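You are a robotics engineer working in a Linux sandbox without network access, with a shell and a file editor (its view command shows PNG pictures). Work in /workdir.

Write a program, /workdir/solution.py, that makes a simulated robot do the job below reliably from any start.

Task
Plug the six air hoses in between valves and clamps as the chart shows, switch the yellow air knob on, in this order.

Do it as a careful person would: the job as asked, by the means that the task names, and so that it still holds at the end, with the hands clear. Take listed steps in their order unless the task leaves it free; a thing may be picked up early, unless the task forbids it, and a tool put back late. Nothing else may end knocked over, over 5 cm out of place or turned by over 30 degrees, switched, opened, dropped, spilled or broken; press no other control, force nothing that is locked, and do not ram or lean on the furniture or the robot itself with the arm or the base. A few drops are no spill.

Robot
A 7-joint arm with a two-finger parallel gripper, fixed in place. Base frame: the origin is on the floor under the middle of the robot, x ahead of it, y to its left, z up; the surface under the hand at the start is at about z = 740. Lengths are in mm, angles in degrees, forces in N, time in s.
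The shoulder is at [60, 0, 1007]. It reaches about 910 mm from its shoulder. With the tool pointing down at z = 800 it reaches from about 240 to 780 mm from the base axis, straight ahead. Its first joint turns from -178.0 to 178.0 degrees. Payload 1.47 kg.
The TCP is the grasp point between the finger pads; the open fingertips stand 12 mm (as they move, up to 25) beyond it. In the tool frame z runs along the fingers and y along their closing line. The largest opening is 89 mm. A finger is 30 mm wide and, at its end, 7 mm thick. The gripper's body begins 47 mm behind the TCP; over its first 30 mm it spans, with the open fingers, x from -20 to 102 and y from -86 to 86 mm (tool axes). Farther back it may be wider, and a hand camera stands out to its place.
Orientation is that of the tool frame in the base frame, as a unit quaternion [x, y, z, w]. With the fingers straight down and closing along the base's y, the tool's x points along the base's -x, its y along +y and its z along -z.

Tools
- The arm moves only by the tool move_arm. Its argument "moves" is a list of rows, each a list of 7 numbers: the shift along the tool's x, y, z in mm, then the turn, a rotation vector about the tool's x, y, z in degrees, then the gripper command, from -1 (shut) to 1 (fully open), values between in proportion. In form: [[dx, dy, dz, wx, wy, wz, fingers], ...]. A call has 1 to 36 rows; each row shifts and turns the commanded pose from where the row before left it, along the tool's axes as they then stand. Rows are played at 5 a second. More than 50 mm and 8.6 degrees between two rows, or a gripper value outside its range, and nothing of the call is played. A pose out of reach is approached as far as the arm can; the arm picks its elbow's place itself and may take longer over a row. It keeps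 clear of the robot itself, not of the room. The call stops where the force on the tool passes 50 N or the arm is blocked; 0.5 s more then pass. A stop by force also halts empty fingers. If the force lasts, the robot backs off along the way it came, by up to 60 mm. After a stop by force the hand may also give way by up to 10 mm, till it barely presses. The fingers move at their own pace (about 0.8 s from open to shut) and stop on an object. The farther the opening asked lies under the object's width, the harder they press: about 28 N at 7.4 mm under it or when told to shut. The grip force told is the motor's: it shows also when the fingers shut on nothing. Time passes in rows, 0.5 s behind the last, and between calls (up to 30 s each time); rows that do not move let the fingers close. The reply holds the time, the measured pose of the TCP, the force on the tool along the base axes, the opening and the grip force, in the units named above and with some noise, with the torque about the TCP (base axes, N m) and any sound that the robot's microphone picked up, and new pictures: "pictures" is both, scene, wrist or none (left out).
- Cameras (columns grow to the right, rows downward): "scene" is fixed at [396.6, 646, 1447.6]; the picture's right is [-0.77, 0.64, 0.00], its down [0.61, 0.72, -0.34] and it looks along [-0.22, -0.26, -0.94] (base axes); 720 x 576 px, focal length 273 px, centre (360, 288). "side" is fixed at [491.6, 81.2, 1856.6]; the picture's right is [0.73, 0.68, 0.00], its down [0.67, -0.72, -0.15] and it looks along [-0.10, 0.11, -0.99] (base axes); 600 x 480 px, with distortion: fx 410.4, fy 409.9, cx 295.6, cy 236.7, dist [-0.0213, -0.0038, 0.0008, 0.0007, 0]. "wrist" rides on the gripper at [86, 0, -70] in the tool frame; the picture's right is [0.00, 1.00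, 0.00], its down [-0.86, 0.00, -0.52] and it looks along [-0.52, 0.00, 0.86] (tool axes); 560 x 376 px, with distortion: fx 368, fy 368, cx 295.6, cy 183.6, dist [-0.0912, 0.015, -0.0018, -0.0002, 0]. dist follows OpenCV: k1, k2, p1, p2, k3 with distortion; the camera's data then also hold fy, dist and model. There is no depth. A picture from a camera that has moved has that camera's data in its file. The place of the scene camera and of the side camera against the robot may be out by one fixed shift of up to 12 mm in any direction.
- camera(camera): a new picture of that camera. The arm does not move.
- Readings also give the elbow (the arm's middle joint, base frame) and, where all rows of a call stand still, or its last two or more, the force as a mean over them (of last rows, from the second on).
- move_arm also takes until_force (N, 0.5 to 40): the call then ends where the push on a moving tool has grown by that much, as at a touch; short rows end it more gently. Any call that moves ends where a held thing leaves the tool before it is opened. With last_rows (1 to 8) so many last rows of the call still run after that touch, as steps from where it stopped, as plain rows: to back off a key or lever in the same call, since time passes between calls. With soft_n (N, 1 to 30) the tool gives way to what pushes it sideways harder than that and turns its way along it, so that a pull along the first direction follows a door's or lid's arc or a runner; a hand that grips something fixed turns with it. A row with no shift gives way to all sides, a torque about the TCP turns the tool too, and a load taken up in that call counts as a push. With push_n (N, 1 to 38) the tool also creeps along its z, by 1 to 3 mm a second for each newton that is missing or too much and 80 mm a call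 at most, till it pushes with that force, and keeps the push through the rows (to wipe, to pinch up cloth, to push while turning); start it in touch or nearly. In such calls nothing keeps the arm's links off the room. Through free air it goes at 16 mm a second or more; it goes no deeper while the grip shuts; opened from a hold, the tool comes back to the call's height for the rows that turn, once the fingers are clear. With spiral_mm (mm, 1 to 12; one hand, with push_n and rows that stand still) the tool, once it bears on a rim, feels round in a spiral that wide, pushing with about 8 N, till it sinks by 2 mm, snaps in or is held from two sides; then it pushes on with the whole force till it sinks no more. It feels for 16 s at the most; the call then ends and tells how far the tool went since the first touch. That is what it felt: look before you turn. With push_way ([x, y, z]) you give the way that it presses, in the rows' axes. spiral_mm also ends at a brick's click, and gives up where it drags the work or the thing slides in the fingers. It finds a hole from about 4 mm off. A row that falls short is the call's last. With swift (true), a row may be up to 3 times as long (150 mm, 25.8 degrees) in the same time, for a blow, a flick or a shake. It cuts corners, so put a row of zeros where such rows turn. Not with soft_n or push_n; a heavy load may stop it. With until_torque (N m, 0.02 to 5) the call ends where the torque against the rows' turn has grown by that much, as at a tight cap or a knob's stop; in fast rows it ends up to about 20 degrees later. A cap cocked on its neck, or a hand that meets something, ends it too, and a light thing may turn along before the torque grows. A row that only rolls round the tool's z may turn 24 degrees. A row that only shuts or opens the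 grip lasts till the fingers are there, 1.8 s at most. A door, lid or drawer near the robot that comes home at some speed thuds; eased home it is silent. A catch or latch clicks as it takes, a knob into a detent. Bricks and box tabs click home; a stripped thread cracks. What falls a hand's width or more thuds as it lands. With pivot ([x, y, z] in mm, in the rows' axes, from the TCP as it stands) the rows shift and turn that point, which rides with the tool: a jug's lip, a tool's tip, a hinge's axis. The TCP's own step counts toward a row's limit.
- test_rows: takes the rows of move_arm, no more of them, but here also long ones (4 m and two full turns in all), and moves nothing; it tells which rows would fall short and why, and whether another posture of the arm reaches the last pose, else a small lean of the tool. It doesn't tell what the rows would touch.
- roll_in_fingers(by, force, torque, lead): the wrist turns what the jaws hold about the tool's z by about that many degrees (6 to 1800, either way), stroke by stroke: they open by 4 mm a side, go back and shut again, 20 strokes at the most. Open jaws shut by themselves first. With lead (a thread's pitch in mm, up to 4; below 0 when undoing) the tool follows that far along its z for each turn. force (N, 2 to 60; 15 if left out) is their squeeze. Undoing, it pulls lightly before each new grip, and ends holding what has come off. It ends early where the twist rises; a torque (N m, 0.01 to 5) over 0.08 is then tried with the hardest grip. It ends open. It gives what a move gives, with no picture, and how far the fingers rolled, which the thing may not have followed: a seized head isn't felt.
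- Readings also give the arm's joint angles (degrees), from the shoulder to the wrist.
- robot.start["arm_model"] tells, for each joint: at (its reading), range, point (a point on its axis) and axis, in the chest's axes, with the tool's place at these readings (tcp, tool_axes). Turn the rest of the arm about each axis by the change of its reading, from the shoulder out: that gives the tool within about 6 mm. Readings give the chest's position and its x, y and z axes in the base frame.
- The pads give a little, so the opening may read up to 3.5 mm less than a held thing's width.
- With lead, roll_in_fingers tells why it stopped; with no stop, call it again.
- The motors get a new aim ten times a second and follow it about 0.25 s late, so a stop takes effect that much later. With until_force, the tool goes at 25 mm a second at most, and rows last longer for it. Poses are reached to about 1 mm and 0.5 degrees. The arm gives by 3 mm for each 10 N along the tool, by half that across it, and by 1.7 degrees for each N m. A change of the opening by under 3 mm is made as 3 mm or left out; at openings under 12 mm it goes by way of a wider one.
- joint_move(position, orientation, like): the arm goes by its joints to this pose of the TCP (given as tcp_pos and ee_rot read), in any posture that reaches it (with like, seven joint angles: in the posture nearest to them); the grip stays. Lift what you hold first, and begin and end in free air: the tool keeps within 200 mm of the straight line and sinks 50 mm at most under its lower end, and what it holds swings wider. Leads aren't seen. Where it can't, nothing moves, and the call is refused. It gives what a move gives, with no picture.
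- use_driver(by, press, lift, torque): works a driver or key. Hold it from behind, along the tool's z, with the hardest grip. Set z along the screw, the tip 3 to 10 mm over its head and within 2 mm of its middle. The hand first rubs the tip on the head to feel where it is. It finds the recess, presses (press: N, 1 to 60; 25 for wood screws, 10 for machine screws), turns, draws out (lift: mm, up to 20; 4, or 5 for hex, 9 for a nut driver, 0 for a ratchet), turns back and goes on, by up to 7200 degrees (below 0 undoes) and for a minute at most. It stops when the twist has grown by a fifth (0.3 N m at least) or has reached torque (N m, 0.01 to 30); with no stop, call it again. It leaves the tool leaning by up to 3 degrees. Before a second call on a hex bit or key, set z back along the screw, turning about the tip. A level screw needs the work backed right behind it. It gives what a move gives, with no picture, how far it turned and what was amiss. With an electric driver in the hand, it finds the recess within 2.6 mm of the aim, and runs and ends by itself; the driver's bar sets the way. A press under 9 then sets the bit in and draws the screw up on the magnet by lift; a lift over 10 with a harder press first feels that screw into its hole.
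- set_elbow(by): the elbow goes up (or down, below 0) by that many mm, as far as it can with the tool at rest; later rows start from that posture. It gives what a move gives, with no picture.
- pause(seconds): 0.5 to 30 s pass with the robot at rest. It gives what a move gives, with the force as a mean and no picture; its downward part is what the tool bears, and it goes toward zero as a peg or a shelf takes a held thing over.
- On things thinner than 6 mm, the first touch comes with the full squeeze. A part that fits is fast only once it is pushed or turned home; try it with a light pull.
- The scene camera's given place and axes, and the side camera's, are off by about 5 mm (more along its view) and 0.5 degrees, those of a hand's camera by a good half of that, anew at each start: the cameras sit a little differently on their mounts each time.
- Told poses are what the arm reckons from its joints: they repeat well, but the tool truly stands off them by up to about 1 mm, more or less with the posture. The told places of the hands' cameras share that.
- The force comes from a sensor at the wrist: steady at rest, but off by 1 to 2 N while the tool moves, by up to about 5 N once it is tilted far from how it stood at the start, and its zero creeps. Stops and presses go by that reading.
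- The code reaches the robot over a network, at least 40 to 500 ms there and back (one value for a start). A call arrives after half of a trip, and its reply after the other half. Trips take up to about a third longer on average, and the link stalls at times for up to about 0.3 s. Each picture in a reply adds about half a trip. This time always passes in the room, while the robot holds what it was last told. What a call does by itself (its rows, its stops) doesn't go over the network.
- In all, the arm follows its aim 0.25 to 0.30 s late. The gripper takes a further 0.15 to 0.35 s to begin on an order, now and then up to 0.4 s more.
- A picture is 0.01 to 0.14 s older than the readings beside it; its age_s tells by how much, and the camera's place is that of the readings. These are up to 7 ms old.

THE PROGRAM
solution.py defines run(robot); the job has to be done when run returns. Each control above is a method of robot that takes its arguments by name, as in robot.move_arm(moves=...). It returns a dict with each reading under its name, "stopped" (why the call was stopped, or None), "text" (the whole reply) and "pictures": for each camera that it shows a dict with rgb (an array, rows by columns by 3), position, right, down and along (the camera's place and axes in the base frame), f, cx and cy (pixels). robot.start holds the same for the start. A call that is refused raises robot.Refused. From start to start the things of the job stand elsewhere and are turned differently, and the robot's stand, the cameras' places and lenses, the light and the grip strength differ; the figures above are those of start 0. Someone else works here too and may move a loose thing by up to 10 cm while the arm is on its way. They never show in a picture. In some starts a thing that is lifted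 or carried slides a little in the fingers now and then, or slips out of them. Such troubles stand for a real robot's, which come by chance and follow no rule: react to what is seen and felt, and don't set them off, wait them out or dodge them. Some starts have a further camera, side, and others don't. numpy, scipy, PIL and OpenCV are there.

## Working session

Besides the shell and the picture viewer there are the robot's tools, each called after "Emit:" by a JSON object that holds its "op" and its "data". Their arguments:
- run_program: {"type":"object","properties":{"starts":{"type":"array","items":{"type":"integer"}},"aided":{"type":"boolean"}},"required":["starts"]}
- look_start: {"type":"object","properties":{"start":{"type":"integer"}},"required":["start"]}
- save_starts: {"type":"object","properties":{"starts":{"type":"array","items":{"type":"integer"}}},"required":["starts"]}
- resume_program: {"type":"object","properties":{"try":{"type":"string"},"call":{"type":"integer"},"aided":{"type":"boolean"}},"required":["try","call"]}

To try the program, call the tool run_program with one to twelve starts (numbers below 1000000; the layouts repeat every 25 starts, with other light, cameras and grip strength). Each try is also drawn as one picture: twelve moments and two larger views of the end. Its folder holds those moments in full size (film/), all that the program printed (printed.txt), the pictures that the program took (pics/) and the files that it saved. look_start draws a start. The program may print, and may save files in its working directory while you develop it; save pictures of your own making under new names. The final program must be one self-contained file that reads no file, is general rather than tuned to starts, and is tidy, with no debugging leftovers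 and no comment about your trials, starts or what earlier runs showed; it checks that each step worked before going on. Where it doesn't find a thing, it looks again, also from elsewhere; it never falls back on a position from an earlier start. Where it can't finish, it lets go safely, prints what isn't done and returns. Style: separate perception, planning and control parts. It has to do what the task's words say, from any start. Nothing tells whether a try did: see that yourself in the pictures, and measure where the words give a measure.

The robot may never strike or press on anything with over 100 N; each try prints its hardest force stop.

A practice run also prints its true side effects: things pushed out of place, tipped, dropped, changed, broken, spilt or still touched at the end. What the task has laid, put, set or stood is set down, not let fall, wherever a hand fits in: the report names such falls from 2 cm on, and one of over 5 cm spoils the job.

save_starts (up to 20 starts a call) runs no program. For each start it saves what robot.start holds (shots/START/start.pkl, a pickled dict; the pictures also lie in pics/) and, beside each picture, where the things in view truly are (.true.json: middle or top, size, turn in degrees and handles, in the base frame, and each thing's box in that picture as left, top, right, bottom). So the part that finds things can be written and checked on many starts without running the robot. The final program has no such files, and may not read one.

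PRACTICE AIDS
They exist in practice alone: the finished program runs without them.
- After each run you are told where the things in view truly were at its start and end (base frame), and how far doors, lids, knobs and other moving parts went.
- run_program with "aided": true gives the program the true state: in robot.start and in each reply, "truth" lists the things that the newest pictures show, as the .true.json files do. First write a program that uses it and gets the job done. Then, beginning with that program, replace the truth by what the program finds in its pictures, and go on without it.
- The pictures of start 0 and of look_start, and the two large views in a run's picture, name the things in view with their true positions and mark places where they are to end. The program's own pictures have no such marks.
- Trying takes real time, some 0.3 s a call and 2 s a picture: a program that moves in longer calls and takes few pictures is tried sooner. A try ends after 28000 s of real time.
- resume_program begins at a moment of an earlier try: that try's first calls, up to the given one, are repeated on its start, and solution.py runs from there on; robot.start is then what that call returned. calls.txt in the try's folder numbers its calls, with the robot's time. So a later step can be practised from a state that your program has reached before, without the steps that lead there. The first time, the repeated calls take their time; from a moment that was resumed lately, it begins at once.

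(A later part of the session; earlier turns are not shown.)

```bash
cd /workdir; cat src/d_postures.py
```

```text
# =================================================================================================
# Planning
# =================================================================================================

FURNITURE = [(BENCH_FRONT, 600, -1000, 1000, 0, BENCH_Z), (470, 900, -1000, 1000, 0, 2000),
             (-1500, 900, 820, 1200, 0, 2000)]
ARCH_TOP = 995.0
HEADINGS = range(0, 360, 15)


@lru_cache(maxsize=None)
def hand_points(gap, spacing):
    """Points on the fingers and on the rest of the hand, in the tool frame."""
    return box_points(finger_boxes(gap), spacing / 2), box_points(body_boxes(gap), spacing)


def plug_beads(plug):
    """Balls that fill a plug, as rows of x, y, z and radius."""
    return np.column_stack([plug.at(np.array([-19.0, -12, -4, 4, 12, 20])), [5, 7, 7, 8, 4, 3]])


def hose_beads(line):
    points = along_line(line, np.arange(0, len(line) - 0.9, 0.5))
    return np.column_stack([points, np.full(len(points), HOSE_RADIUS)])


def arch_beads(plug, other):
    """Balls along the likely arch of a hose between two plugs, wider where it is less sure."""
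    t = np.linspace(0, 1, 41)[:, None]
    weights = np.hstack([(1 - t) ** 3, 3 * t * (1 - t) ** 2, 3 * t ** 2 * (1 - t), t ** 3])
    stations = -PLUG_TIP - np.outer(np.arange(20.0, 300, 8), [0, 1])
    lines = weights @ np.hstack([plug.at(stations), other.at(stations[:, ::-1])])
    lengths = np.cumsum(np.linalg.norm(np.diff(lines, axis=1, prepend=lines[:, :1]), axis=2), 1)
    best = np.abs(lengths[:, -1] - HOSE_LENGTH).argmin()
    even = np.interp(t[:, 0] * lengths[best, -1], lengths[best], np.arange(len(t)))
    return np.column_stack([along_line(lines[best], even), HOSE_RADIUS + 40 * np.minimum(t, 1 - t)])


def leaning(pose):
    """The level direction in which the fingers lean."""
    return unit(pose.R[:, 2] * [1, 1, 0])


def backed_off(pose, by=70.0):
    return pose.shifted(-by * pose.R[:, 2])


def densified(poses, step=60.0, spin=15.0):
    """The poses with so many between them that no step is longer or turns farther."""
    dense = [poses[0]]
    for a, b in zip(poses, poses[1:]):
        count = int(np.ceil(max(distance(a.p, b.p) / step, np.linalg.norm(a.turn_to(b)) / spin)))
        dense += [a.towards(b, k / count) for k in range(1, count + 1)]
    return dense


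class Room:
    """What the arm has to keep clear of."""

    def __init__(self, panel, cameras):
        self.panel, self.cameras = panel, np.array(cameras)
        self.seated = set()
        self.arches = {}
        self.loose_arches = {}
        self.refused = np.empty((0, 7))

    def place(self, u, v, z):
        return self.panel.to_world(np.array([u, v, z], float))

    def way(self, angle, tilt=90.0):
        """A direction that leans from straight down towards an angle in the panel's frame."""
        return (np.sin(np.radians(tilt)) * self.panel.R @ heading(angle)
                - np.cos(np.radians(tilt)) * UP)

    def seated_plug(self, port):
        return Plug(self.panel.to_world(PORTS[port]) + SEATED_HEIGHT * UP, -UP)

    def seat_first(self, port, loose):
        """Note a hose with one plug in a port and the other loose."""
        self.seated.add(port)
        self.loose_arches[port] = arch_beads(self.seated_plug(port), loose)

    def seat_second(self, first, port):
        self.seated.add(port)
        del self.loose_arches[first]
        self.arches[first, port] = arch_beads(self.seated_plug(first), self.seated_plug(port))

    def unseat(self, port):
        self.seated.remove(port)
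        self.loose_arches.pop(port, None)
        for ports in [ports for ports in self.arches if port in ports]:
            del self.arches[ports]
            self.seat_first(ports[ports[0] == port], self.seated_plug(port))

    def furniture_distance(self, points):
        local = self.panel.to_local(points)
        u, v, z = np.moveaxis(local, -1, 0)
        chart = np.maximum.reduce([0.95 * (CHART_FOOT + 0.3 * (z - BENCH_Z) - u), z - 1040,
                                   -220 - v, v - 420])
        cameras = distance(points[..., None, :], self.cameras).min(axis=-1) - 50
        return np.minimum.reduce([box_distance(local, FURNITURE), chart, cameras])

    def solid_distance(self, points):
        plugs = [(u - 7, u + 7, v - 7, v + 7, 700, z + SEATED_HEIGHT + PLUG_TIP)
                 for u, v, z in (PORTS[port] for port in self.seated)]
        gaps = self.furniture_distance(points)
        local = self.panel.to_local(points)
        low = local[..., 2] < 840
        gaps[low] = np.minimum(gaps[low], box_distance(local[low], PANEL_PARTS + plugs))
        return gaps

    def open_distance(self, points):
        """The distance from the furniture and from all space that the panel's hoses may take."""
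        spaces = [(-110, 180, -150, 150, 700, 900 if self.seated else 830)]
        for beads in [*self.arches.values(), *self.loose_arches.values()]:
            local = self.panel.to_local(beads[:, :3])
            (u, v, _), (far_u, far_v, _) = local.min(axis=0) - 35, local.max(axis=0) + 35
            spaces.append((u, far_u, v, far_v, 700, ARCH_TOP))
        return np.minimum(self.furniture_distance(points),
                          box_distance(self.panel.to_local(points), spaces))

    def brushing(self, poses, gap, beads=()):
        """For each pose, how much the hand brushes hoses; infinite where it meets a solid."""
        p, R = np.array([pose.p for pose in poses])[:, None], np.array([pose.R for pose in poses])
        fingers, body = (self.solid_distance(p + points @ np.swapaxes(R, 1, 2)).min(axis=1)
                         for points in hand_points(gap, 16))
        beads = np.vstack([np.reshape(beads, (-1, 4)), *self.arches.values()])
        apart = box_distance((beads[:, :3] - p) @ R, finger_boxes(gap) + body_boxes(gap))
        closeness = np.clip(1 - apart / (2 * beads[:, 3] + 4), 0, 1.5).max(axis=1, initial=0)
        return np.where((fingers > 2.5) & (body > 5), 200 * closeness ** 2, np.inf)

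    def pressing(self, plug, other):
        """How far the hose between two plugs would have to press down those that are in."""
        beads = np.vstack([arch_beads(plug, other), plug_beads(other)])[:, None]
        under = np.vstack([np.empty((0, 4)), *self.arches.values()])
        over = ramp(distance(beads[..., :2], under[:, :2]), 22 + under[:, 3], 8)
        return (over * (under[:, 2] + 2 * HOSE_RADIUS - beads[..., 2])).max(initial=0)

    def above(self, pose):
        """A pose raised into open air, and drawn towards the robot as far as its reach demands."""
        outline = pose.to_world(np.vstack(hand_points(FULL_GAP, 200)))
        for inward in (0, 30, 60, 90, 120):
            shifts = np.outer(np.arange(0.0, 400, 20), UP) - inward * heading(bearing(pose.p))
            clear = self.open_distance(outline + shifts[:, None]).min(axis=1) > 20
            high = pose.shifted(shifts[clear.argmax() if clear.any() else -1])
            if len(inverse_kinematics(high)) > 25:
                break
        return high

    def way_out(self, pose):
        """From a pose at a plug, back along the fingers and then up into open air."""
        out = backed_off(pose)
        return [out, self.above(out)]

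    def reach_cost(self, pose):
        q = inverse_kinematics(pose)
        q = q[::len(q) // 40 + 1]
        return posture_cost(q[self.arm_clearance(q) > 0]).min(initial=np.inf)

    def arm_clearance(self, q):
        """How far the links keep from the room, and the hand from the robot itself."""
        origins, axes = link_frames(q)
        upper = segment_points(origins[..., 0, :], origins[..., 3, :], 4)
        crook = origins[..., 3, :] + axes[..., 3, :, 0] * LINK_A[4]
        fore = segment_points(crook, origins[..., 4, :], 5)
        flange = origins[..., 6, :] - axes[..., 6, :, 2] * LINK_D[6]
        wrist = np.stack([origins[..., 4, :], flange], axis=-2)
        bulge = origins[..., 3:4, :] + ELBOW_BULGE * axes[..., 3:4, :, 2]
        links = np.concatenate([upper[..., 1:, :], bulge, fore, wrist], axis=-2)
        corners = np.array([[0, 0, 0], [0, 0, -80], [0, 0, -150], [80, 0, -82.0]])
        hand = origins[..., 6:, :] + corners @ np.swapaxes(axes[..., 6, :, :], -1, -2)
        column = np.broadcast_to(segment_points(SHOULDER - 330 * UP, SHOULDER, 5),
                                 upper.shape[:-2] + (5, 3))
        trunk = np.concatenate([column, upper], axis=-2)
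        outer = np.concatenate([hand, wrist], axis=-2)
        return np.minimum.reduce([
            self.furniture_distance(links).min(axis=-1) - 70,
            distance(np.concatenate([links, hand], axis=-2)[..., :2], MAST).min(axis=-1) - 140,
            distance(outer[..., None, :], trunk[..., None, :, :]).min(axis=(-1, -2)) - 140,
            distance(hand[..., None, :], fore[..., None, :, :]).min(axis=(-1, -2)) - 95,
            np.abs(q[..., None, :4] - self.refused[:, :4]).max(axis=-1).min(axis=-1, initial=999) - 12])

    def air_around(self, q, held=None):
        """How far arm and hand keep from everything, and the hose of a held plug if there is one.

        That hose also has to hang over the bench.
        """
        origins, axes = link_frames(q)
        tcp, R = origins[..., 6, :], axes[..., 6, :, :]
        outline = tcp[..., None, :] + np.vstack(hand_points(FULL_GAP, 200)) @ np.swapaxes(R, -1, -2)
        gaps = [self.open_distance(outline).min(axis=-1) - 10, self.arm_clearance(q),
                outline[..., 2].min(axis=-1) - BENCH_Z - 45]
        if held is not None:
            end = tcp - (280 + 100 * R[..., 2, :] @ held.axis)[..., None] * UP
            gaps += [self.open_distance(end), self.panel.to_local(end)[..., 0] - BENCH_FRONT]
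        return np.minimum.reduce(gaps)


def posture_cost(q):
    """Low for a posture with the elbow up, the wrist bent the usual way and no joint near a limit."""
    elbow = link_frames(q)[0][..., 3, 2]
    return (2 * np.maximum(25 - joint_margin(q), 0) + 60 * ramp(q[..., 5], 25, -15)
            + 0.3 * np.maximum(SHOULDER[2] + 150 - elbow, 0)
            + 0.2 * np.maximum(np.abs(q[..., 2]) - 70, 0))


def travel(q, other):
    return np.abs(q - other).max(axis=-1) + 0.3 * np.abs(q - other).sum(axis=-1)


def best_posture(room, poses, near):
    """The posture for the first pose from which the arm follows all: (cost, first, last) or None."""
    q = inverse_kinematics(poses[0])
    q = q[room.arm_clearance(q) > 0]
    if not len(q):
        return None
    effort = 0.15 * travel(q, near)
    order = np.argsort(effort + posture_cost(q))[:120]
    chosen = order[::max(len(order) // 30, 1)]
    trail, kept = track(q[chosen], densified(poses))
    kept &= (room.arm_clearance(trail) > 0).all(axis=0)
    jerk = np.abs(np.diff(trail, axis=0, prepend=trail[:1])).max(axis=(0, 2))
    cost = effort[chosen] + posture_cost(trail).max(axis=0) + np.maximum(jerk - 20, 0)
    best = np.where(kept & (jerk < 50), cost, np.inf).argmin()
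    return (cost[best], trail[0, best], trail[-1, best]) if kept[best] and jerk[best] < 50 else None


def tipping(q):
    """By how many degrees the hand is rolled or tilted too far for a hose that hangs from it.

    A hose that is swung over sideways keeps a kink.
    """
    height = link_frames(q)[1][..., 6, 2, :]
    roll, tilt = np.degrees(np.arcsin(np.clip([np.abs(height[..., 1]), height[..., 2]], -1, 1)))
    return np.maximum(roll - 15, tilt + 25)


def upright_postures(start, goal):
    """Postures between two others in which the fingers point straight down."""
    places, found = link_frames(np.array([start, goal]))[0][:, 6], []
    line = segment_points(start, goal, 9)
    for place, rise, yaw in itertools.product(segment_points(*places, 3), (20, 100), HEADINGS[::2]):
        R = np.column_stack([heading(yaw), heading(yaw - 90), -UP])
        q = inverse_kinematics(Pose(place + rise * UP, R))
        found += list(q[np.argsort(travel(q[:, None], line).min(axis=1))[:2]])
    return np.reshape(found, (-1, 7))


def route_stops(room, start, goal, held):
    """The two ends, and postures in open air that may serve between them."""
    chance = np.random.default_rng(0)
    vias = (start + chance.uniform(0, 1, (900, 1)) * (goal - start)
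            + chance.normal(0, 1, (900, 7)) * chance.choice([8, 16, 30, 50], (900, 1)))
    if held is not None:
        vias = np.vstack([upright_postures(start, goal), vias[tipping(vias) < 0]])
    vias = vias[(joint_margin(vias) > 5) & (room.air_around(vias, held) > 15)]
    return np.vstack([start, goal, vias[:200]])


def plan_route(room, start, goal, held=None):
    """Postures that lead through open air to the goal, also for a held plug's hose; or None."""
    stops = route_stops(room, start, goal, held)
    cramped = np.minimum(room.air_around(stops, held), 0)
    fading = ramp(np.linspace(0, 1, 26), 0.6, 0.2)

    @lru_cache(maxsize=None)
    def passable(a, b):
        least = np.minimum(cramped[a] * fading + cramped[b] * fading[::-1], max(cramped.min(), -15))
        return (room.air_around(segment_points(stops[a], stops[b], 26), held) > least - 3).all()

    places = link_frames(stops)[0][:, 6]
    costs = 20 + travel(stops[:, None], stops) + 0.1 * distance(places[:, None], places)
    if held is not None:
        tipped = np.max([tipping(share * stops[:, None] + (1 - share) * stops)
                         for share in (1 / 8, 2 / 8, 3 / 8, 4 / 8)], axis=0)
        costs += 3 * np.maximum(tipped, tipped.T).clip(0) ** 2
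    for _ in range(1500):
        lengths, before = dijkstra(costs, indices=1, return_predecessors=True)
        if not np.isfinite(lengths[0]):
            break
        route = [0]
        while route[-1] != 1:
            route.append(before[route[-1]])
        blocked = [step for step in zip(route, route[1:]) if not passable(*step)]
        if not blocked:
            return list(stops[route[1:]])
        for a, b in blocked:
            costs[a, b] = costs[b, a] = np.inf
    return None


def swings_wide(start, goal):
    """Whether the tool strays far from the straight line between two postures."""
    path = link_frames(segment_points(start, goal, 15))[0][:, 6]
    line = segment_points(path[0], path[-1], 40)
    return (distance(path[:, None], line).min(axis=1).max() > 160
            or path[:, 2].min() < line[:, 2].min() - 35 or np.abs(goal - start).max() > 150)


def looking_pose(target, way, reach, down):
    """The tool's pose with its camera looking this way at a target; down is the picture's."""
    way = unit(way)
    right = unit(np.cross(down, way))
    R = np.column_stack([right, np.cross(way, right), way]) @ LENS_AXES
    return Pose(target - reach * way - R @ LENS_PLACE, Rotation.from_matrix(R).as_matrix())


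def best_viewpoints(room, poses, near):
    """The postures for those of some (penalty, pose) that lie in open air, the easiest first."""
    options = []
    for penalty, pose in sorted(poses, key=lambda pair: pair[0]):
        if len(options) > 2 and penalty > min(cost for cost, _ in options) - 25:
            break
        found = best_posture(room, [pose], near)
        if found and room.air_around(found[1]) > 0:
            options.append((penalty + found[0], found[1]))
    return [posture for _, posture in sorted(options, key=lambda option: option[0])]


def side_views(room, place, earlier, reach):
    """Poses to see a plug near a place from a new side and past the panel's parts: (penalty, pose)."""
    spots = place + np.array([15 * heading(angle) - depth * UP
                              for angle in range(0, 360, 60) for depth in (0, 12)])
    spots = spots[box_distance(room.panel.to_local(spots), PANEL_PARTS) > 0]
    poses = []
    for angle, tilt in itertools.product(range(-140, 141, 20), (30, 42, 54)):
        way = room.way(angle, tilt)
        eye = place - reach * way
        hidden = box_range(room.panel, PANEL_PARTS, eye, unit(spots - eye)) < distance(spots, eye)
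        apart = [angle_between(way, view.eye.R[:, 2]) for view in earlier]
        penalty = (15 * hidden.sum() + abs(tilt - 50) + 4 * max(50 - min(apart, default=50), 0)
                   + 2 * max(max(apart, default=0) - 90, 0))
        poses += [(penalty, looking_pose(place, way, reach, room.way(angle + roll)))
                  for roll in (0, 70, -70)]
    return poses
```

```bash
cd /workdir; cat src/e_plans.py
```

```text
def grip_for(slant, depth):
    """A plug as it lies in the fingers, slanting towards the camera's side.

    One corner of the fingertips reaches past the plug's axis by the depth; the other stays behind
    the collar's face, so that it clears the port.
    """
    s, c = np.sin(np.radians(slant)), np.cos(np.radians(slant))
    axis, under = np.array([s, 0, c]), np.array([-c, 0, s])
    corner = np.array([-15.0, 0, fingertip_z(PLUG_WIDTH)])
    return Plug(corner - depth * under - (3.5 - 30 * s) * axis, axis)


BENCH_GRIP = grip_for(36, 6.5)
FIRM_GRIP = grip_for(36, 11)
LOOSE_END_GRIPS = [(0.0, FIRM_GRIP), (4.0, grip_for(30, 11)), (4.0, grip_for(42, 11)),
                   (15.0, BENCH_GRIP)]
OPENING = 28.0
TWIST = 7.0
LIFT = 330.0
OWN_LEG = 12
SLACK_SPAN = 250.0
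# Where a hose's free plug hangs, by the side on which it lay: (angle from the fingers' lean, reach).
USUAL_HANGS = {1: (-71.0, 67.0), -1: (71.0, 67.0)}


def holding_pose(grip, plug, forward):
    """The tool's pose that has a plug in this grip, with the fingers leaning forward past it."""
    def axes(axis, beyond):
        beyond = unit(beyond - (beyond @ axis) * axis)
        return np.column_stack([axis, beyond, np.cross(axis, beyond)])

    R = axes(plug.axis, forward) @ axes(grip.axis, UP).T
    return Pose(plug.centre - R @ grip.centre, R)


def finger_room(pose, opening, beads):
    """How far the open fingers keep from the beads on their way down to a pose."""
    points = np.stack([pose.raised(height).to_local(beads[:, :3]) for height in (0, 6)])
    return (box_distance(points, finger_boxes(opening)) - beads[:, 3]).min()


def tangle_cost(hose):
    """How badly a hose may catch on others when it is lifted by its first plug.

    It comes free best when it lies on top nearest to its bend, and the crossed leg trails. Its own
    other leg stays hooked over the lifted one if it lies across that.
    """
    own = 90.0 * (hose.hooked > 0)
    if not hose.crossed:
        return own
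    middle = len(hose.line) // 2
    above = min(hose.crossed, key=lambda crossing: abs(crossing[0] - middle))[1]
    if all(clearly > 0 for _, clearly in hose.crossed):
        return own + 5.0
    held_leg = np.mean([place for place, _ in hose.crossed]) < middle
    return own + 20.0 + 200.0 * (above < 0) + 100.0 * held_leg


@dataclass
class Take:
    """A way to take a hose and lift it."""
    hose: Hose
    pose: Pose
    opening: float
    width: float
    from_bench: bool = True
    port: tuple = None
    top: Pose = None
    posture: np.ndarray = None

    def lead_in(self, room):
        hover = backed_off(self.pose, 50).raised(15 * self.from_bench)
        return [room.above(hover.raised(30)), hover]


def plan_lift(room, take, near):
    """Add to a take where it lifts the hose, and the posture; returns its cost and last posture."""
    if not np.isfinite(room.brushing([take.pose.raised(3)], take.opening)[0]):
        return None
    u, v, _ = room.panel.to_local((take.hose.line[0] + take.hose.line.mean(axis=0)) / 2)
    heights = [LIFT] if take.from_bench else [LIFT + 170, LIFT + 80, LIFT]
    for height, inward in itertools.product(heights, (0, 60, 120)):
        over = room.place(max(u, -90), v, take.pose.p[2] + height)
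        take.top = Pose(over - inward * heading(bearing(over)), take.pose.R)
        found = best_posture(room, take.lead_in(room) + [take.pose, take.pose.raised(80), take.top],
                             near)
        if found:
            take.posture = found[1]
            return found[0] + 0.1 * inward, found[2]
    return None


def plan_pick(room, ends, beads, near):
    """The best of some (cost, hose) to take by its first plug in the grip for plugging; or None."""
    options = []
    for cost, hose in ends:
        take = Take(hose, holding_pose(BENCH_GRIP, hose.plugs[0], -UP), OPENING, PLUG_WIDTH)
        if (tangle_cost(hose) < 10 and finger_room(take.pose, OPENING, beads) > 1
                and (lift := plan_lift(room, take, near))):
            options.append((cost + lift[0] + tangle_cost(hose), take))
    return min(options, key=lambda option: option[0])[1] if options else None


def pinch_pose(spot, towards, lean, bench):
    """Fingers round a spot, just over the bench, leaning this way with the camera on top."""
    s, c = np.sin(np.radians(lean)), np.cos(np.radians(lean))
    x, z = c * towards + s * UP, s * towards - c * UP
    height = spot[2] - bench - 1
    inward = min(15.0, height / (2 * s + 1e-6))
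    held = [inward - 15, 0, fingertip_z(PLUG_WIDTH) - (height - inward * s) / c]
    R = np.column_stack([x, np.cross(z, x), z])
    return Pose(spot - R @ held, R)


def pinch_options(room, hose, beads):
    """Ways to take a hose by its first plug or leg: (cost, take, the plug if the leg were stiff)."""
    plug, bench = hose.plugs[0], room.panel.p[2] + BENCH_Z
    spots = [(0.0, plug.at(-8), plug, PLUG_WIDTH)]
    for k in (3, 5, 7, 10, 13, 17):
        along = unit(hose.line[k - 1] - hose.line[k + 1])
        ahead = PLUG_TIP + k * HOSE_LENGTH / (len(hose.line) - 1)
        spots.append((25.0 + k, hose.line[k], Plug(hose.line[k] + ahead * along, along),
                      2 * HOSE_RADIUS))
    options = []
    for (cost, spot, stiff, width), skew, sense, lean in itertools.product(
            spots, (0, -20, 20, -35, 35), (1, -1), (0, 20, 35)):
        take = Take(hose, pinch_pose(spot, turn(UP, skew) @ stiff.axis * sense, lean, bench),
                    width + 11 + 0.45 * abs(skew), width)
        if (lean or not skew) and finger_room(take.pose, take.opening, beads) > 1:
            options.append((cost + 0.6 * abs(skew) + 0.2 * lean, take, stiff))
    return options


def stub_hose(plug, side=1):
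    """A hose of which only one plug is known."""
    return Hose((plug,), plug.at(np.linspace(-PLUG_TIP, -50, 5)), side)


def stray_options(room, plug):
    """Ways to pinch a plug that lies or stands anyhow, or its hose: (cost, take, plug)."""
    hose, options = stub_hose(plug), []
    leans = [(0, 0)] + list(itertools.product((20, 35, 50), HEADINGS[::2]))
    for (cost, station, width), (lean, angle), flip, aside in itertools.product(
            ((0, -9, PLUG_WIDTH), (25, -32, 2 * HOSE_RADIUS)), leans, (1, -1), (-9, 0, 9)):
        z = room.way(angle, lean)
        y = flip * unit(np.cross(z, plug.axis))
        R = np.column_stack([np.cross(y, z), y, z])
        pose = Pose(plug.at(station) - R @ [aside, 0, fingertip_z(width) - 6], R)
        if abs(z @ plug.axis) < 0.87 and abs(y[2]) < 0.4:
            options.append((cost + 0.3 * lean + abs(aside), Take(hose, pose, width + 12, width, False)))
    return [(cost + brushed, take, plug) for cost, take in options if np.isfinite(
        brushed := room.brushing([take.pose.raised(1.5), backed_off(take.pose, 30)], take.opening).max())]


# How a hose comes to lie when it is lowered by a plug: along that plug, and towards the other leg.
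LAID_HOSE = along_line(np.array([[25.0, 0], [-100, 0], [-160, 10], [-185, 45], [-160, 80],
                                 [-100, 95], [25, 115]]), np.arange(0, 6.01, 0.1))


def laid_line(plug, side):
    angle = bearing(plug.axis)
    return plug.centre + LAID_HOSE @ [heading(angle), heading(angle + 90 * side)]


def laying_places(room, hose, half, others):
    """Where to lay a hose's first plug so that it is easy to pick: (cost, plug), best first."""
    places = []
    for u, v, off in itertools.product(range(-100, 151, 25), range(225, 551, 25),
                                       (0, 20, -20, 40, -40, 60, -60, 80, -80)):
        centre = room.place(u, half * v, LYING_Z)
        plug = Plug(centre, heading(bearing(centre - SHOULDER) + off))
        line = laid_line(plug, hose.side)
        local = room.panel.to_local(line)
        margins = np.array([local[:, 0].min() - BENCH_FRONT + 20, local[-1, 0] - BENCH_FRONT - 30,
                            room.open_distance(line + 40 * UP).min()])
        if margins.min() < 30:
            continue
        apart = distance(line[:, None], others[:, :3]).min(axis=1, initial=100.0)
        if apart[:7].min() > 26:
            cost = (1.5 * np.sum(apart < 15) + 25 * (apart[-3:].min() < 30) + 0.15 * abs(off)
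                    + 0.1 * abs(distance(centre[:2], SHOULDER[:2]) - 520)
                    + 0.2 * (not hose.untwisted) * np.maximum(100 - margins, 0).sum())
            places.append((cost, plug))
    return sorted(places, key=lambda place: place[0])


def plan_laying(room, take, stiff, places, near):
    """How the hand sets down the plug of a take: (cost, poses, posture) or None.

    A hose that may hang askew is drawn sideways on the way, or it could stay standing as a loop.
    """
    grip = stiff.to_local(take.pose)
    for cost, plug in places[:200:4]:
        down, pick = (holding_pose(hold, plug, -UP) for hold in (grip, BENCH_GRIP))
        if take.from_bench:
            swing = turn(UP, bearing(plug.axis) - bearing(stiff.axis))
            down = take.pose.turned(swing, stiff.centre).shifted(plug.centre - stiff.centre)
        lowest = down.to_world(hand_points(take.width, 200)[0])[:, 2].min()
        down = down.raised(room.panel.p[2] + BENCH_Z + 1 - lowest)
        over = down.shifted(60 * take.hose.side * np.cross(UP, plug.axis) * (not take.hose.untwisted))
        way = [over.raised(LIFT), over.raised(70), down.raised(30), down]
        if room.reach_cost(way[0]) + room.reach_cost(pick) < 70 and np.isfinite(
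                room.brushing([way[1], down.raised(3), pick.raised(3)], OPENING).sum()):
            found = best_posture(room, way, near)
            if found and best_posture(room, [pick, pick.raised(LIFT)], near):
                return cost + found[0], way, found[1]
    return None


def plan_fetch(room, options, beads, half, near):
    """The best of some (cost, take, plug) to lay a hose on a half of the bench where it can be picked.

    Returns the take, and the poses and the posture for laying it down; or None.
    """
    plans, places = [], {}
    for cost, take, stiff in sorted(options, key=lambda option: option[0]):
        if plans and (len(plans) > 3 or cost > min(plan[0] for plan in plans) - 30):
            break
        lift = plan_lift(room, take, near)
        if lift is None:
            continue
        if id(take.hose) not in places:
            own = bench_beads([take.hose], take.hose.plugs)
            others = beads[distance(beads[:, None], own).min(axis=1) > 0.1]
            places[id(take.hose)] = laying_places(room, take.hose, half, others)
        laying = plan_laying(room, take, stiff, places[id(take.hose)], lift[1])
        if laying:
            plans.append((cost + lift[0] + laying[0], take, *laying[1:]))
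    return min(plans, key=lambda plan: plan[0])[1:] if plans else None


def bench_beads(hoses, plugs):
    return np.vstack([np.empty((0, 4))] + [hose_beads(hose.line) for hose in hoses]
                     + [plug_beads(plug) for plug in plugs])


def approach_costs(room, poses, beads=()):
    """For each pose at a plug, the cost of getting there and away again."""
    costs = room.brushing([pose.raised(2) for pose in poses], OPENING, beads)
    for k in np.nonzero(costs < 300)[0]:
        way = densified([poses[k], *room.way_out(poses[k])], 45)
        costs[k] = (max(costs[k], *room.brushing(way[1:], OPENING, beads))
                    + max(room.reach_cost(way[0]), room.reach_cost(way[-1])) / 2)
    return costs


def seating_options(room, grip, port, first=None):
    """Ways to put a plug into a port, given the hose's first port if that is in: (cost, pose)."""
    plug = room.seated_plug(port)
    own = arch_beads(room.seated_plug(first), plug)[:-OWN_LEG] if first else ()
    poses = [holding_pose(grip, plug, room.way(angle)) for angle in HEADINGS]
    twisted = sum(room.brushing([pose.turned(turn(UP, angle), plug.centre).raised(2)
                                 for pose in poses], PLUG_WIDTH) for angle in (TWIST, -TWIST))
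    costs = approach_costs(room, poses, own)
    return [(cost, pose) for cost, other, pose in zip(costs, twisted, poses)
            if np.isfinite(cost + other)]


def second_seatings(room, first, port, grips=LOOSE_END_GRIPS):
    """A hose's second port, and for each grip the ways to put its plug in."""
    return port, [(grip, [(cost + extra, seat)
                          for cost, seat in seating_options(room, grip, port, first)])
                  for extra, grip in grips]


def carrying_ways(room, plug, first, port):
    """The best ways round a hose's first port for its second plug: {angle swept: [(cost, places)]}."""
    anchor = room.seated_plug(first)
    ends = np.array([plug.centre, room.seated_plug(port).centre]) - anchor.centre
    start, shares, ways = bearing(ends[0]), np.linspace(0, 1, 13), {}
    short = wrapped(bearing(ends[1]) - start)
    sweeps = [sweep for sweep in (short, short - 360 * np.sign(short)) if abs(sweep) < 230]
    for sweep, out, up in itertools.product(sweeps, (0, 35, 70, -35), (55, 110, 170, 230)):
        radii = np.linspace(*np.hypot(*ends.T[:2]), len(shares)) + out * np.sin(np.pi * shares)
        if not out or 55 < radii[len(radii) // 2] <= radii.max() < 225:
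            heights = np.sqrt(np.clip(SLACK_SPAN ** 2 - radii ** 2, 55 ** 2, up ** 2))
            places = [anchor.centre + radius * heading(start + share * sweep) + height * UP
                      for share, radius, height in zip(shares, radii, heights)]
            pressed = max(room.pressing(anchor, Plug(place, -UP)) for place in places)
            cost = 0.7 * pressed + 0.1 * (abs(out) + up) + 0.2 * abs(sweep)
            ways.setdefault(sweep, []).append((cost, places))
    return {sweep: sorted(found, key=lambda way: way[0])[:6] for sweep, found in ways.items()}


@dataclass(eq=False)
class Transfer:
    """A way to bring a hose's loose plug to its port."""
    cost: float
    grip: Plug
    take: Pose
    seat: Pose
    places: list
    yaws: tuple
    posture: np.ndarray = None

    def path(self):
        carry = [holding_pose(self.grip, Plug(place, -UP), heading(yaw))
                 for place, yaw in zip(self.places, np.linspace(*self.yaws, len(self.places)))]
        return [self.take, *carry, self.seat]

    def within_reach(self):
        turns = np.linspace(*self.yaws, len(self.places)) - self.yaws[1]
        around = Rotation.from_rotvec(-np.outer(turns, UP), degrees=True).apply(SHOULDER - self.places)
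        return spare_reach(around @ self.seat.R + self.grip.centre).min() > 5


def transfer_options(room, plug, first, grip, seatings, ways):
    """Transfers in one grip, in groups that differ only in their way through the air.

    The hand never passes under the hose's arch, which would wind that round it. Twisting the hose
    or turning the hand far costs extra.
    """
    inward = bearing(room.seated_plug(first).centre - plug.centre)
    own = arch_beads(room.seated_plug(first), plug)[:-OWN_LEG]
    tilt = turn(np.cross(-UP, plug.axis), angle_between(-UP, plug.axis))
    takes = [holding_pose(grip, plug, tilt @ heading(yaw)) for yaw in HEADINGS]
    groups = []
    for cost, take, yaw in zip(approach_costs(room, takes, own), takes, HEADINGS):
        for (extra, seat), sweep in itertools.product(seatings, ways):
            twist = wrapped(bearing(seat.R[:, 2]) - inward - sweep) - wrapped(yaw - inward)
            total = cost + extra + 0.2 * max(abs(twist) - 45, 0) + 0.1 * abs(sweep + twist)
            if np.isfinite(total):
                groups.append([Transfer(total + detour, grip, take, seat, places,
                                        (yaw, yaw + sweep + twist)) for detour, places in ways[sweep]])
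    return groups


def plan_transfer(room, plug, first, seatings, near, limit=600.0, patience=150):
    """The best transfer for a loose plug, given the port and each grip's seatings; or None."""
    port, by_grip = seatings
    ways, best = carrying_ways(room, plug, first, port), None
    groups = [group for grip, seats in by_grip
              for group in transfer_options(room, plug, first, grip, seats, ways)]
    groups = ([option for option in group if option.within_reach()]
              for group in sorted(groups, key=lambda group: group[0].cost))
    for group in itertools.islice(filter(None, groups), patience):
        if group[0].cost + 20 > limit:
            break
        for option in group:
            brushed = room.brushing(densified(option.path(), 60)[1:-1], PLUG_WIDTH).max()
            option.cost += brushed
            if brushed < 5:
                break
        option = min(group[:group.index(option) + 1], key=lambda other: other.cost)
        path = room.way_out(option.take)[::-1] + option.path() + room.way_out(option.seat)
        found = best_posture(room, path, near) if option.cost + 20 < limit else None
        if found and option.cost + found[0] / 3 < limit:
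            option.cost, option.posture = option.cost + found[0] / 3, found[1]
            best, limit = option, option.cost
    return best


@dataclass
class Placing:
    """A way to put in a hose's first plug.

    The hose comes down a little aside, so that its free plug touches open ground and is then
    dragged to where it stands.
    """
    cost: float
    ports: tuple
    seat: Pose
    aside: np.ndarray
    landing: Plug
    posture: np.ndarray = None

    def way_in(self, room):
        over = self.seat.shifted(self.aside)
        return [room.above(over.raised(360)), over.raised(240), over.raised(70), self.seat.raised(50)]


def landing_cost(room, spots):
    """How likely a plug that comes down at one of these spots is to be out of the hand's reach."""
    u, v, _ = room.panel.to_local(spots).T
    tall = [box for box in PANEL_PARTS if box[5] > 760] + [CLAMP_ROW]
    space = np.minimum.reduce([box_distance(np.column_stack([u, v, 0 * u + 765]), tall),
                               u - BENCH_FRONT, CHART_FOOT - u])
    return 250 * ramp(space, 34, 0).mean()


def placing_for(room, ports, seat, hang):
    """The placing that goes with a way to seat the first plug and with how its hose hangs."""
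    held, angle = room.seated_plug(ports[0]), bearing(seat.R[:, 2]) + hang[0]
    spots = np.array([held.centre + share * hang[1] * heading(angle + off)
                      for share in (1, 0.82, 1.18) for off in (0, -22, 22)])
    cost, off = min((0.6 * landing_cost(room, spots + 6 * heading(angle + off)) + 0.1 * abs(off)
                     + 0.4 * landing_cost(room, spots + 30 * heading(angle + off)), off)
                    for off in (0, 45, -45, 90, -90))
    u, v, _ = room.panel.to_local(spots[0] + 6 * heading(angle + off))
    floor = 750 if box_distance(np.array([u, v, 745]), PANEL_PARTS[:1]) < 0 else BENCH_Z
    placing = Placing(cost, ports, seat, 32 * heading(angle + off),
                      Plug(room.place(u, v, floor + PLUG_TIP), -UP))
    placing.cost += (room.brushing(densified(placing.way_in(room)[1:], 50), PLUG_WIDTH).max()
                     + 0.5 * room.pressing(held, placing.landing))
    return placing


def plan_placings(room, ports, grip, hangs, near):
    """The best placing for each of some ways in which the hose may hang, under the same keys."""
    seconds = {order: second_seatings(room, *order, LOOSE_END_GRIPS[:1])
               for order in (ports, ports[::-1])}
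    firsts = [(cost, order, seat) for order in seconds
              for cost, seat in seating_options(room, grip, order[0])]
    best = {}
    for key, hang in hangs.items():
        options, limit = [], 600
        for cost, order, seat in firsts:
            options.append(placing_for(room, order, seat, hang))
            options[-1].cost += cost
        for placing in sorted(options, key=lambda option: option.cost):
            path = placing.way_in(room) + [placing.seat] + room.way_out(placing.seat)
            if placing.cost + 50 < limit and (found := best_posture(room, path, near)):
                rest = plan_transfer(room, placing.landing, placing.ports[0],
                                     seconds[placing.ports], found[2], limit - placing.cost, 30)
                if rest:
                    placing.cost, placing.posture = placing.cost + rest.cost, found[1]
                    best[key], limit = placing, placing.cost
    return best


def rated_ends(hoses, placings):
    """Each hose from either plug, with how much worse than the best it is to begin there."""
    ends = [end for hose in hoses for end in (hose, hose.reversed())]
    costs = [placings[end.side].cost + 6 * end.warp if end.side in placings else np.inf
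             for end in ends]
    return [(min(cost - min(costs), 200.0), end) for cost, end in zip(costs, ends)]


def hiding_place(room, port):
    """Where the loose plug of a port's hose would be hardest to see."""
    spots = [room.seated_plug(port).centre + 95 * heading(angle) - 25 * UP for angle in HEADINGS]
    return Plug(max(spots, key=lambda spot: landing_cost(
        room, spot + np.array([30 * heading(angle) for angle in HEADINGS]))), -UP)


def plan_replugging(room, ports, first, near):
    """How to pull out a hose's first plug and place it anew, turned: (take, placing) or None."""
    plug, arch = room.seated_plug(first), room.loose_arches[first]
    poses = [holding_pose(FIRM_GRIP, plug, room.way(angle)) for angle in HEADINGS]
    costs, loose = approach_costs(room, poses, arch[OWN_LEG:]), arch[-1, :3] - plug.centre
    takes = {}
    for k in np.argsort(costs)[:np.isfinite(costs).sum()]:
        take = Take(stub_hose(plug), poses[k], OPENING, PLUG_WIDTH, False, first)
        if len(takes) < 4 and plan_lift(room, take, near):
            takes[k] = take
    hangs = {k: (bearing(loose) - bearing(poses[k].R[:, 2]), np.clip(np.hypot(*loose[:2]), 66, 120))
             for k in takes}
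    emptied = copy.deepcopy(room)
    emptied.unseat(first)
    placings = plan_placings(emptied, ports, FIRM_GRIP, hangs, near)
    best = min(placings, key=lambda k: costs[k] + placings[k].cost, default=None)
    return None if best is None else (takes[best], placings[best])


def plan_order(chart):
    """The pairs of ports by the hoses' names, in an order that keeps the later ports within reach.

    The middle clamp comes first, and a blue hose before the longer red one that arches past it.
    """
    links = sorted(chart.items(), key=lambda link: (abs(CLAMPS[link[1]]), -CLAMPS[link[1]]))
    return {f"the {colour} hose {valve}-{clamp}": ((valve, colour), (clamp, colour))
            for group in (links[:2], links[2:]) for colour in ("blue", "red")
            for valve, clamp in group}


def plan_exits(room, pose, opening):
    """Ways from a plug into open air that differ in where they rise, the clearest first."""
    exits = []
    for back, aside in itertools.product((70, 120, 170), (0, 40, -40)):
        out = backed_off(pose, back).shifted(aside * pose.R[:, 1])
        way = [backed_off(pose, 40), out, room.above(out)]
        cost = (room.brushing(densified(way, 45), opening).max() + room.reach_cost(out) / 2
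                + 0.3 * (back + abs(aside)))
        exits.append((cost, way))
    return [way for cost, way in sorted(exits, key=lambda way: way[0]) if np.isfinite(cost)]


def plan_knob(room, angle, near):
    """Poses that hold the knob's handle and turn it from an angle to on: (poses, posture) or None."""
    top, options = room.panel.to_world(KNOB), []
    for flip, lean in itertools.product((0, 180), (0, 15, -15, 30, -30)):
        upright = pinch_pose(top - 7 * UP, room.way(angle + flip), 0, top[2] - 15)
        hold = upright.turned(turn(upright.R[:, 1], lean), top - 7 * UP)
        poses = [hold.turned(turn(UP, part), top) for part in np.linspace(0, 93 - angle, 8)]
        ends = [room.above(pose.raised(40)) for pose in (poses[0], poses[-1])]
        brushed = room.brushing([pose.raised(z) for pose in poses for z in (25, 80)], OPENING).max()
        found = best_posture(room, [ends[0], *poses, ends[1]], near)
        if found:
            options.append((brushed + 0.3 * abs(lean) + found[0], poses, found[1]))
    return min(options, key=lambda option: option[0])[1:] if options else None
```

```bash
cd /workdir; cat src/f_control.py
```

```text
# =================================================================================================
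# Control
# =================================================================================================

# Rounds of places at which a plug feels for its port: (along the fingers' lean, aside).
PROBES = (((1.5, 0), (4.5, 0), (-1.5, 0)),
          ((0, 0), (3, 0), (7, 0), (-4, 0), (1.5, 2.5), (1.5, -2.5)),
          ((1.5, 0), (5, 2), (5, -2), (-2, 2), (-2, -2), (10, 0), (-7, 0)))


class Setback(Exception):
    """A step did not work."""


class Refusal(Setback):
    """The arm cannot get to a posture from where it is."""


class DeadEnd(Setback):
    """Trying the same step again would not help."""


class Arm:
    """Moves the hand, keeps the latest readings and takes the wrist camera's pictures."""

    def __init__(self, robot):
        self.robot = robot
        self.mount, self.white, self.panel = np.zeros(6), np.ones(3), None
        self.sounds = ""
        self.note(robot.start)
        self.opening, self.tare = self.gap, self.force

    def note(self, reply):
        self.reply = reply
        self.pose = Pose(np.array(reply["tcp_pos"], float),
                         Rotation.from_quat(reply["ee_rot"]).as_matrix())
        self.joints = np.array(reply["joint angles"], float)
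        self.force = np.array(reply["contact_force"], float)
        self.gap = float(reply["finger_gap"])
        self.sounds += str(reply.get("heard") or "")

    def heard(self, sound):
        """Whether there was such a sound since this was last asked."""
        before, self.sounds = self.sounds, self.sounds.replace(sound, "")
        return before != self.sounds

    @property
    def holding(self):
        return self.opening == 0 and self.gap > 2

    def rows(self, poses, step, spin):
        path = densified([self.pose] + poses, step, spin)
        grip = float(np.clip(2 * self.opening / FULL_GAP - 1, -1, 1))
        return [[*a.to_local(b.p).tolist(), *(a.turn_to(b) @ a.R).tolist(), grip]
                for a, b in zip(path, path[1:])] or [[0.0] * 6 + [grip]]

    def play(self, poses, step=40.0, spin=8.0, **options):
        """Move through poses; tell whether the arm was stopped on the way."""
        rows = self.rows(poses, step, spin)
        for first in range(0, len(rows), 36):
            self.note(self.robot.move_arm(moves=rows[first:first + 36], **options))
            if self.reply["stopped"]:
                return True
        return False

    def go(self, *poses, step=40.0, spin=8.0, opening=None, **options):
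        """Move through poses, which nothing should hinder."""
        self.opening = self.opening if opening is None else opening
        if self.play(list(poses), step, spin, **options):
            raise Setback(f"the arm was stopped: {self.reply['stopped']}")
        missed = np.linalg.norm(self.pose.turn_to(poses[-1]))
        if distance(self.pose.p, poses[-1].p) > 10 or missed > 4:
            raise Setback("the arm fell short")

    def creep(self, *poses):
        """Move through poses near the hoses, so gently that catching on one pulls no plug out."""
        self.go(*poses, step=20, spin=6, until_force=6)

    def feel(self, pose, force, step=2.0):
        """Move towards a pose till the tool meets a force; tell whether it did."""
        return self.play([pose], step, until_force=force)

    def set_fingers(self, opening):
        self.opening = opening
        self.play([])

    def wait(self, seconds):
        self.note(self.robot.pause(seconds=seconds))

    def swing(self, room, posture, splits=3):
        """Go to a posture by the joints, in parts where the whole is too much.

        A posture that the robot refuses even from near by is shunned from then on.
        """
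        origins, axes = link_frames(posture)
        if not (splits and swings_wide(self.joints, posture)):
            try:
                self.note(self.robot.joint_move(
                    position=origins[6].tolist(), like=posture.tolist(),
                    orientation=Rotation.from_matrix(axes[6]).as_quat().tolist()))
            except self.robot.Refused as refusal:
                if not splits:
                    room.refused = np.vstack([room.refused, posture])
                    raise Refusal(f"a joint move was refused: {refusal}") from refusal
            else:
                if self.reply["stopped"]:
                    raise Setback(f"the arm was stopped: {self.reply['stopped']}")
                return
        self.swing(room, (self.joints + posture) / 2, splits - 1)
        self.swing(room, posture, splits - 1)

    def travel_to(self, room, posture, held=None):
        route = (plan_route(room, self.joints, posture, held)
                 or plan_route(room, self.joints, posture))
        if route is None:
            raise Refusal("no way through open air")
        for via in route:
            self.swing(room, via)

    def shut_on(self, width):
        """Shut the fingers, and check that they hold something this wide."""
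        self.set_fingers(0.0)
        if not width - 3.6 < self.gap < width + 3:
            raise Setback(f"the fingers shut to {self.gap:.0f} mm instead of {width:.0f} mm")

    def reach_round(self, pose):
        """Bring the open fingers round something, gently."""
        if distance(self.pose.p, pose.p) > 35:
            self.go(self.pose.towards(pose, 1 - 30 / distance(self.pose.p, pose.p)), step=15)
        self.feel(pose, 4, step=4)
        if distance(self.pose.p, pose.p) > 4:
            raise Setback("the fingers met something")

    def settle_on_bench(self, pose):
        """Lower the fingers round something till they almost touch the bench.

        Returns how much higher than expected the thing lies.
        """
        self.go(pose.raised(14))
        self.feel(pose.raised(-4), 3)
        height = self.pose.p[2] - pose.p[2]
        if height > 2.5:
            raise Setback("the fingers came down on something")
        self.go(pose.raised(height + 1.2))
        return height + 2.5

    def touch_port(self, seat, along, aside):
        """Touch a port lightly with the held plug; returns how far the hand stays over its seat."""
        aim = seat.shifted(along * leaning(seat) + aside * seat.R[:, 1])
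        self.go(self.pose.raised(max(aim.p[2] + 17 - self.pose.p[2], 0)), aim.raised(18), step=15)
        self.tare = self.force
        self.feel(aim.raised(9), 3, step=0.5)
        return self.pose.p[2] - aim.p[2]

    def enter_port(self, seat, port):
        """Find the port's hole by light touches, and work the plug into it.

        A hard touch beside the hole would swivel the plug between the pads. Returns the seat at
        the height that the touches tell.
        """
        self.go(seat.raised(24), step=15)
        for offsets in PROBES:
            heights = {}
            for offset in offsets:
                heights[offset] = self.touch_port(seat, *offset)
                if heights[offset] < max(11.5, max(heights.values()) - 1.6):
                    break
            deepest = min(heights, key=heights.get)
            if heights[deepest] < heights[offset] - 0.2:
                self.touch_port(seat, *deepest)
            seat = seat.raised(max(max(heights.values()) - 15, 0))
            self.bear(4, self.pose)
            for along, push, about in ((0, 5, None), (0, 8, None), (0, 9, port), (-2, 9, port),
                                       (2, 9, port)):
                self.bear(push, seat.shifted(along * leaning(seat)), about)
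                if self.pose.p[2] - seat.p[2] < 8.8:
                    return seat
            self.ease()
        raise Setback("the plug did not find its port")

    def bear(self, push, seat, about=None):
        """Step towards pushing down with a force, and twist to and fro about a point.

        The hand gives way along its closing line. Across that it keeps over the seat, since the
        plug could swivel between the pads.
        """
        force, forward, side = self.force - self.tare, leaning(seat), seat.R[:, 1]
        shift = (0.25 * (force @ side) * side - np.clip(0.6 * (push - force[2]), -5, 5) * UP
                 + (0.1 * force + 0.7 * (seat.p - self.pose.p)) @ forward * forward)
        aim = Pose(self.pose.p + shift, seat.R)
        twists = [] if about is None else [TWIST, -TWIST, 0]
        self.play([aim] + [aim.turned(turn(UP, angle), about) for angle in twists], spin=4)

    def push_home(self, seat, port):
        """Press the plug ever harder, twisting it so that it does not bind; tell if it snapped in."""
        self.heard("snap")
        self.bear(10, seat)
        for along, push in ((0, 16), (0, 19), (-2, 17), (2, 17), (0, 22), (-3.5, 19), (3.5, 19),
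                            (0, 25)):
            for about in (None, port):
                self.bear(push, seat.shifted(along * leaning(seat)), about)
                if self.heard("snap"):
                    return True
        return False

    def ease(self):
        """Take the push off the held plug."""
        for _ in range(3):
            if abs(self.force[2] - self.tare[2]) > 4:
                self.bear(2, self.pose)

    def holds_fast(self):
        """Try the held plug with a light pull."""
        low = self.pose
        self.feel(low.raised(7), 4, step=0.7)
        fast = self.pose.p[2] - low.p[2] < 5.5
        self.go(low, step=2)
        return fast

    def pull_out(self, port):
        """Draw the held plug out of its port."""
        seat, self.tare = self.pose, self.force
        for pull, about in itertools.product((10, 14, 18, 22, 26), (None, None, port)):
            self.bear(-pull, seat, about)
            if self.heard("pop") or self.pose.p[2] - seat.p[2] > 12:
                return
        self.ease()
        raise Setback("the plug did not come out")

    def look(self):
        reply = self.robot.camera(camera="wrist")
        self.sounds += str(reply.get("heard") or "")
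        view = View(reply["pictures"]["wrist"], self.pose, self.gap)
        view.correct(self.mount, self.white, self.panel)
        return view
```

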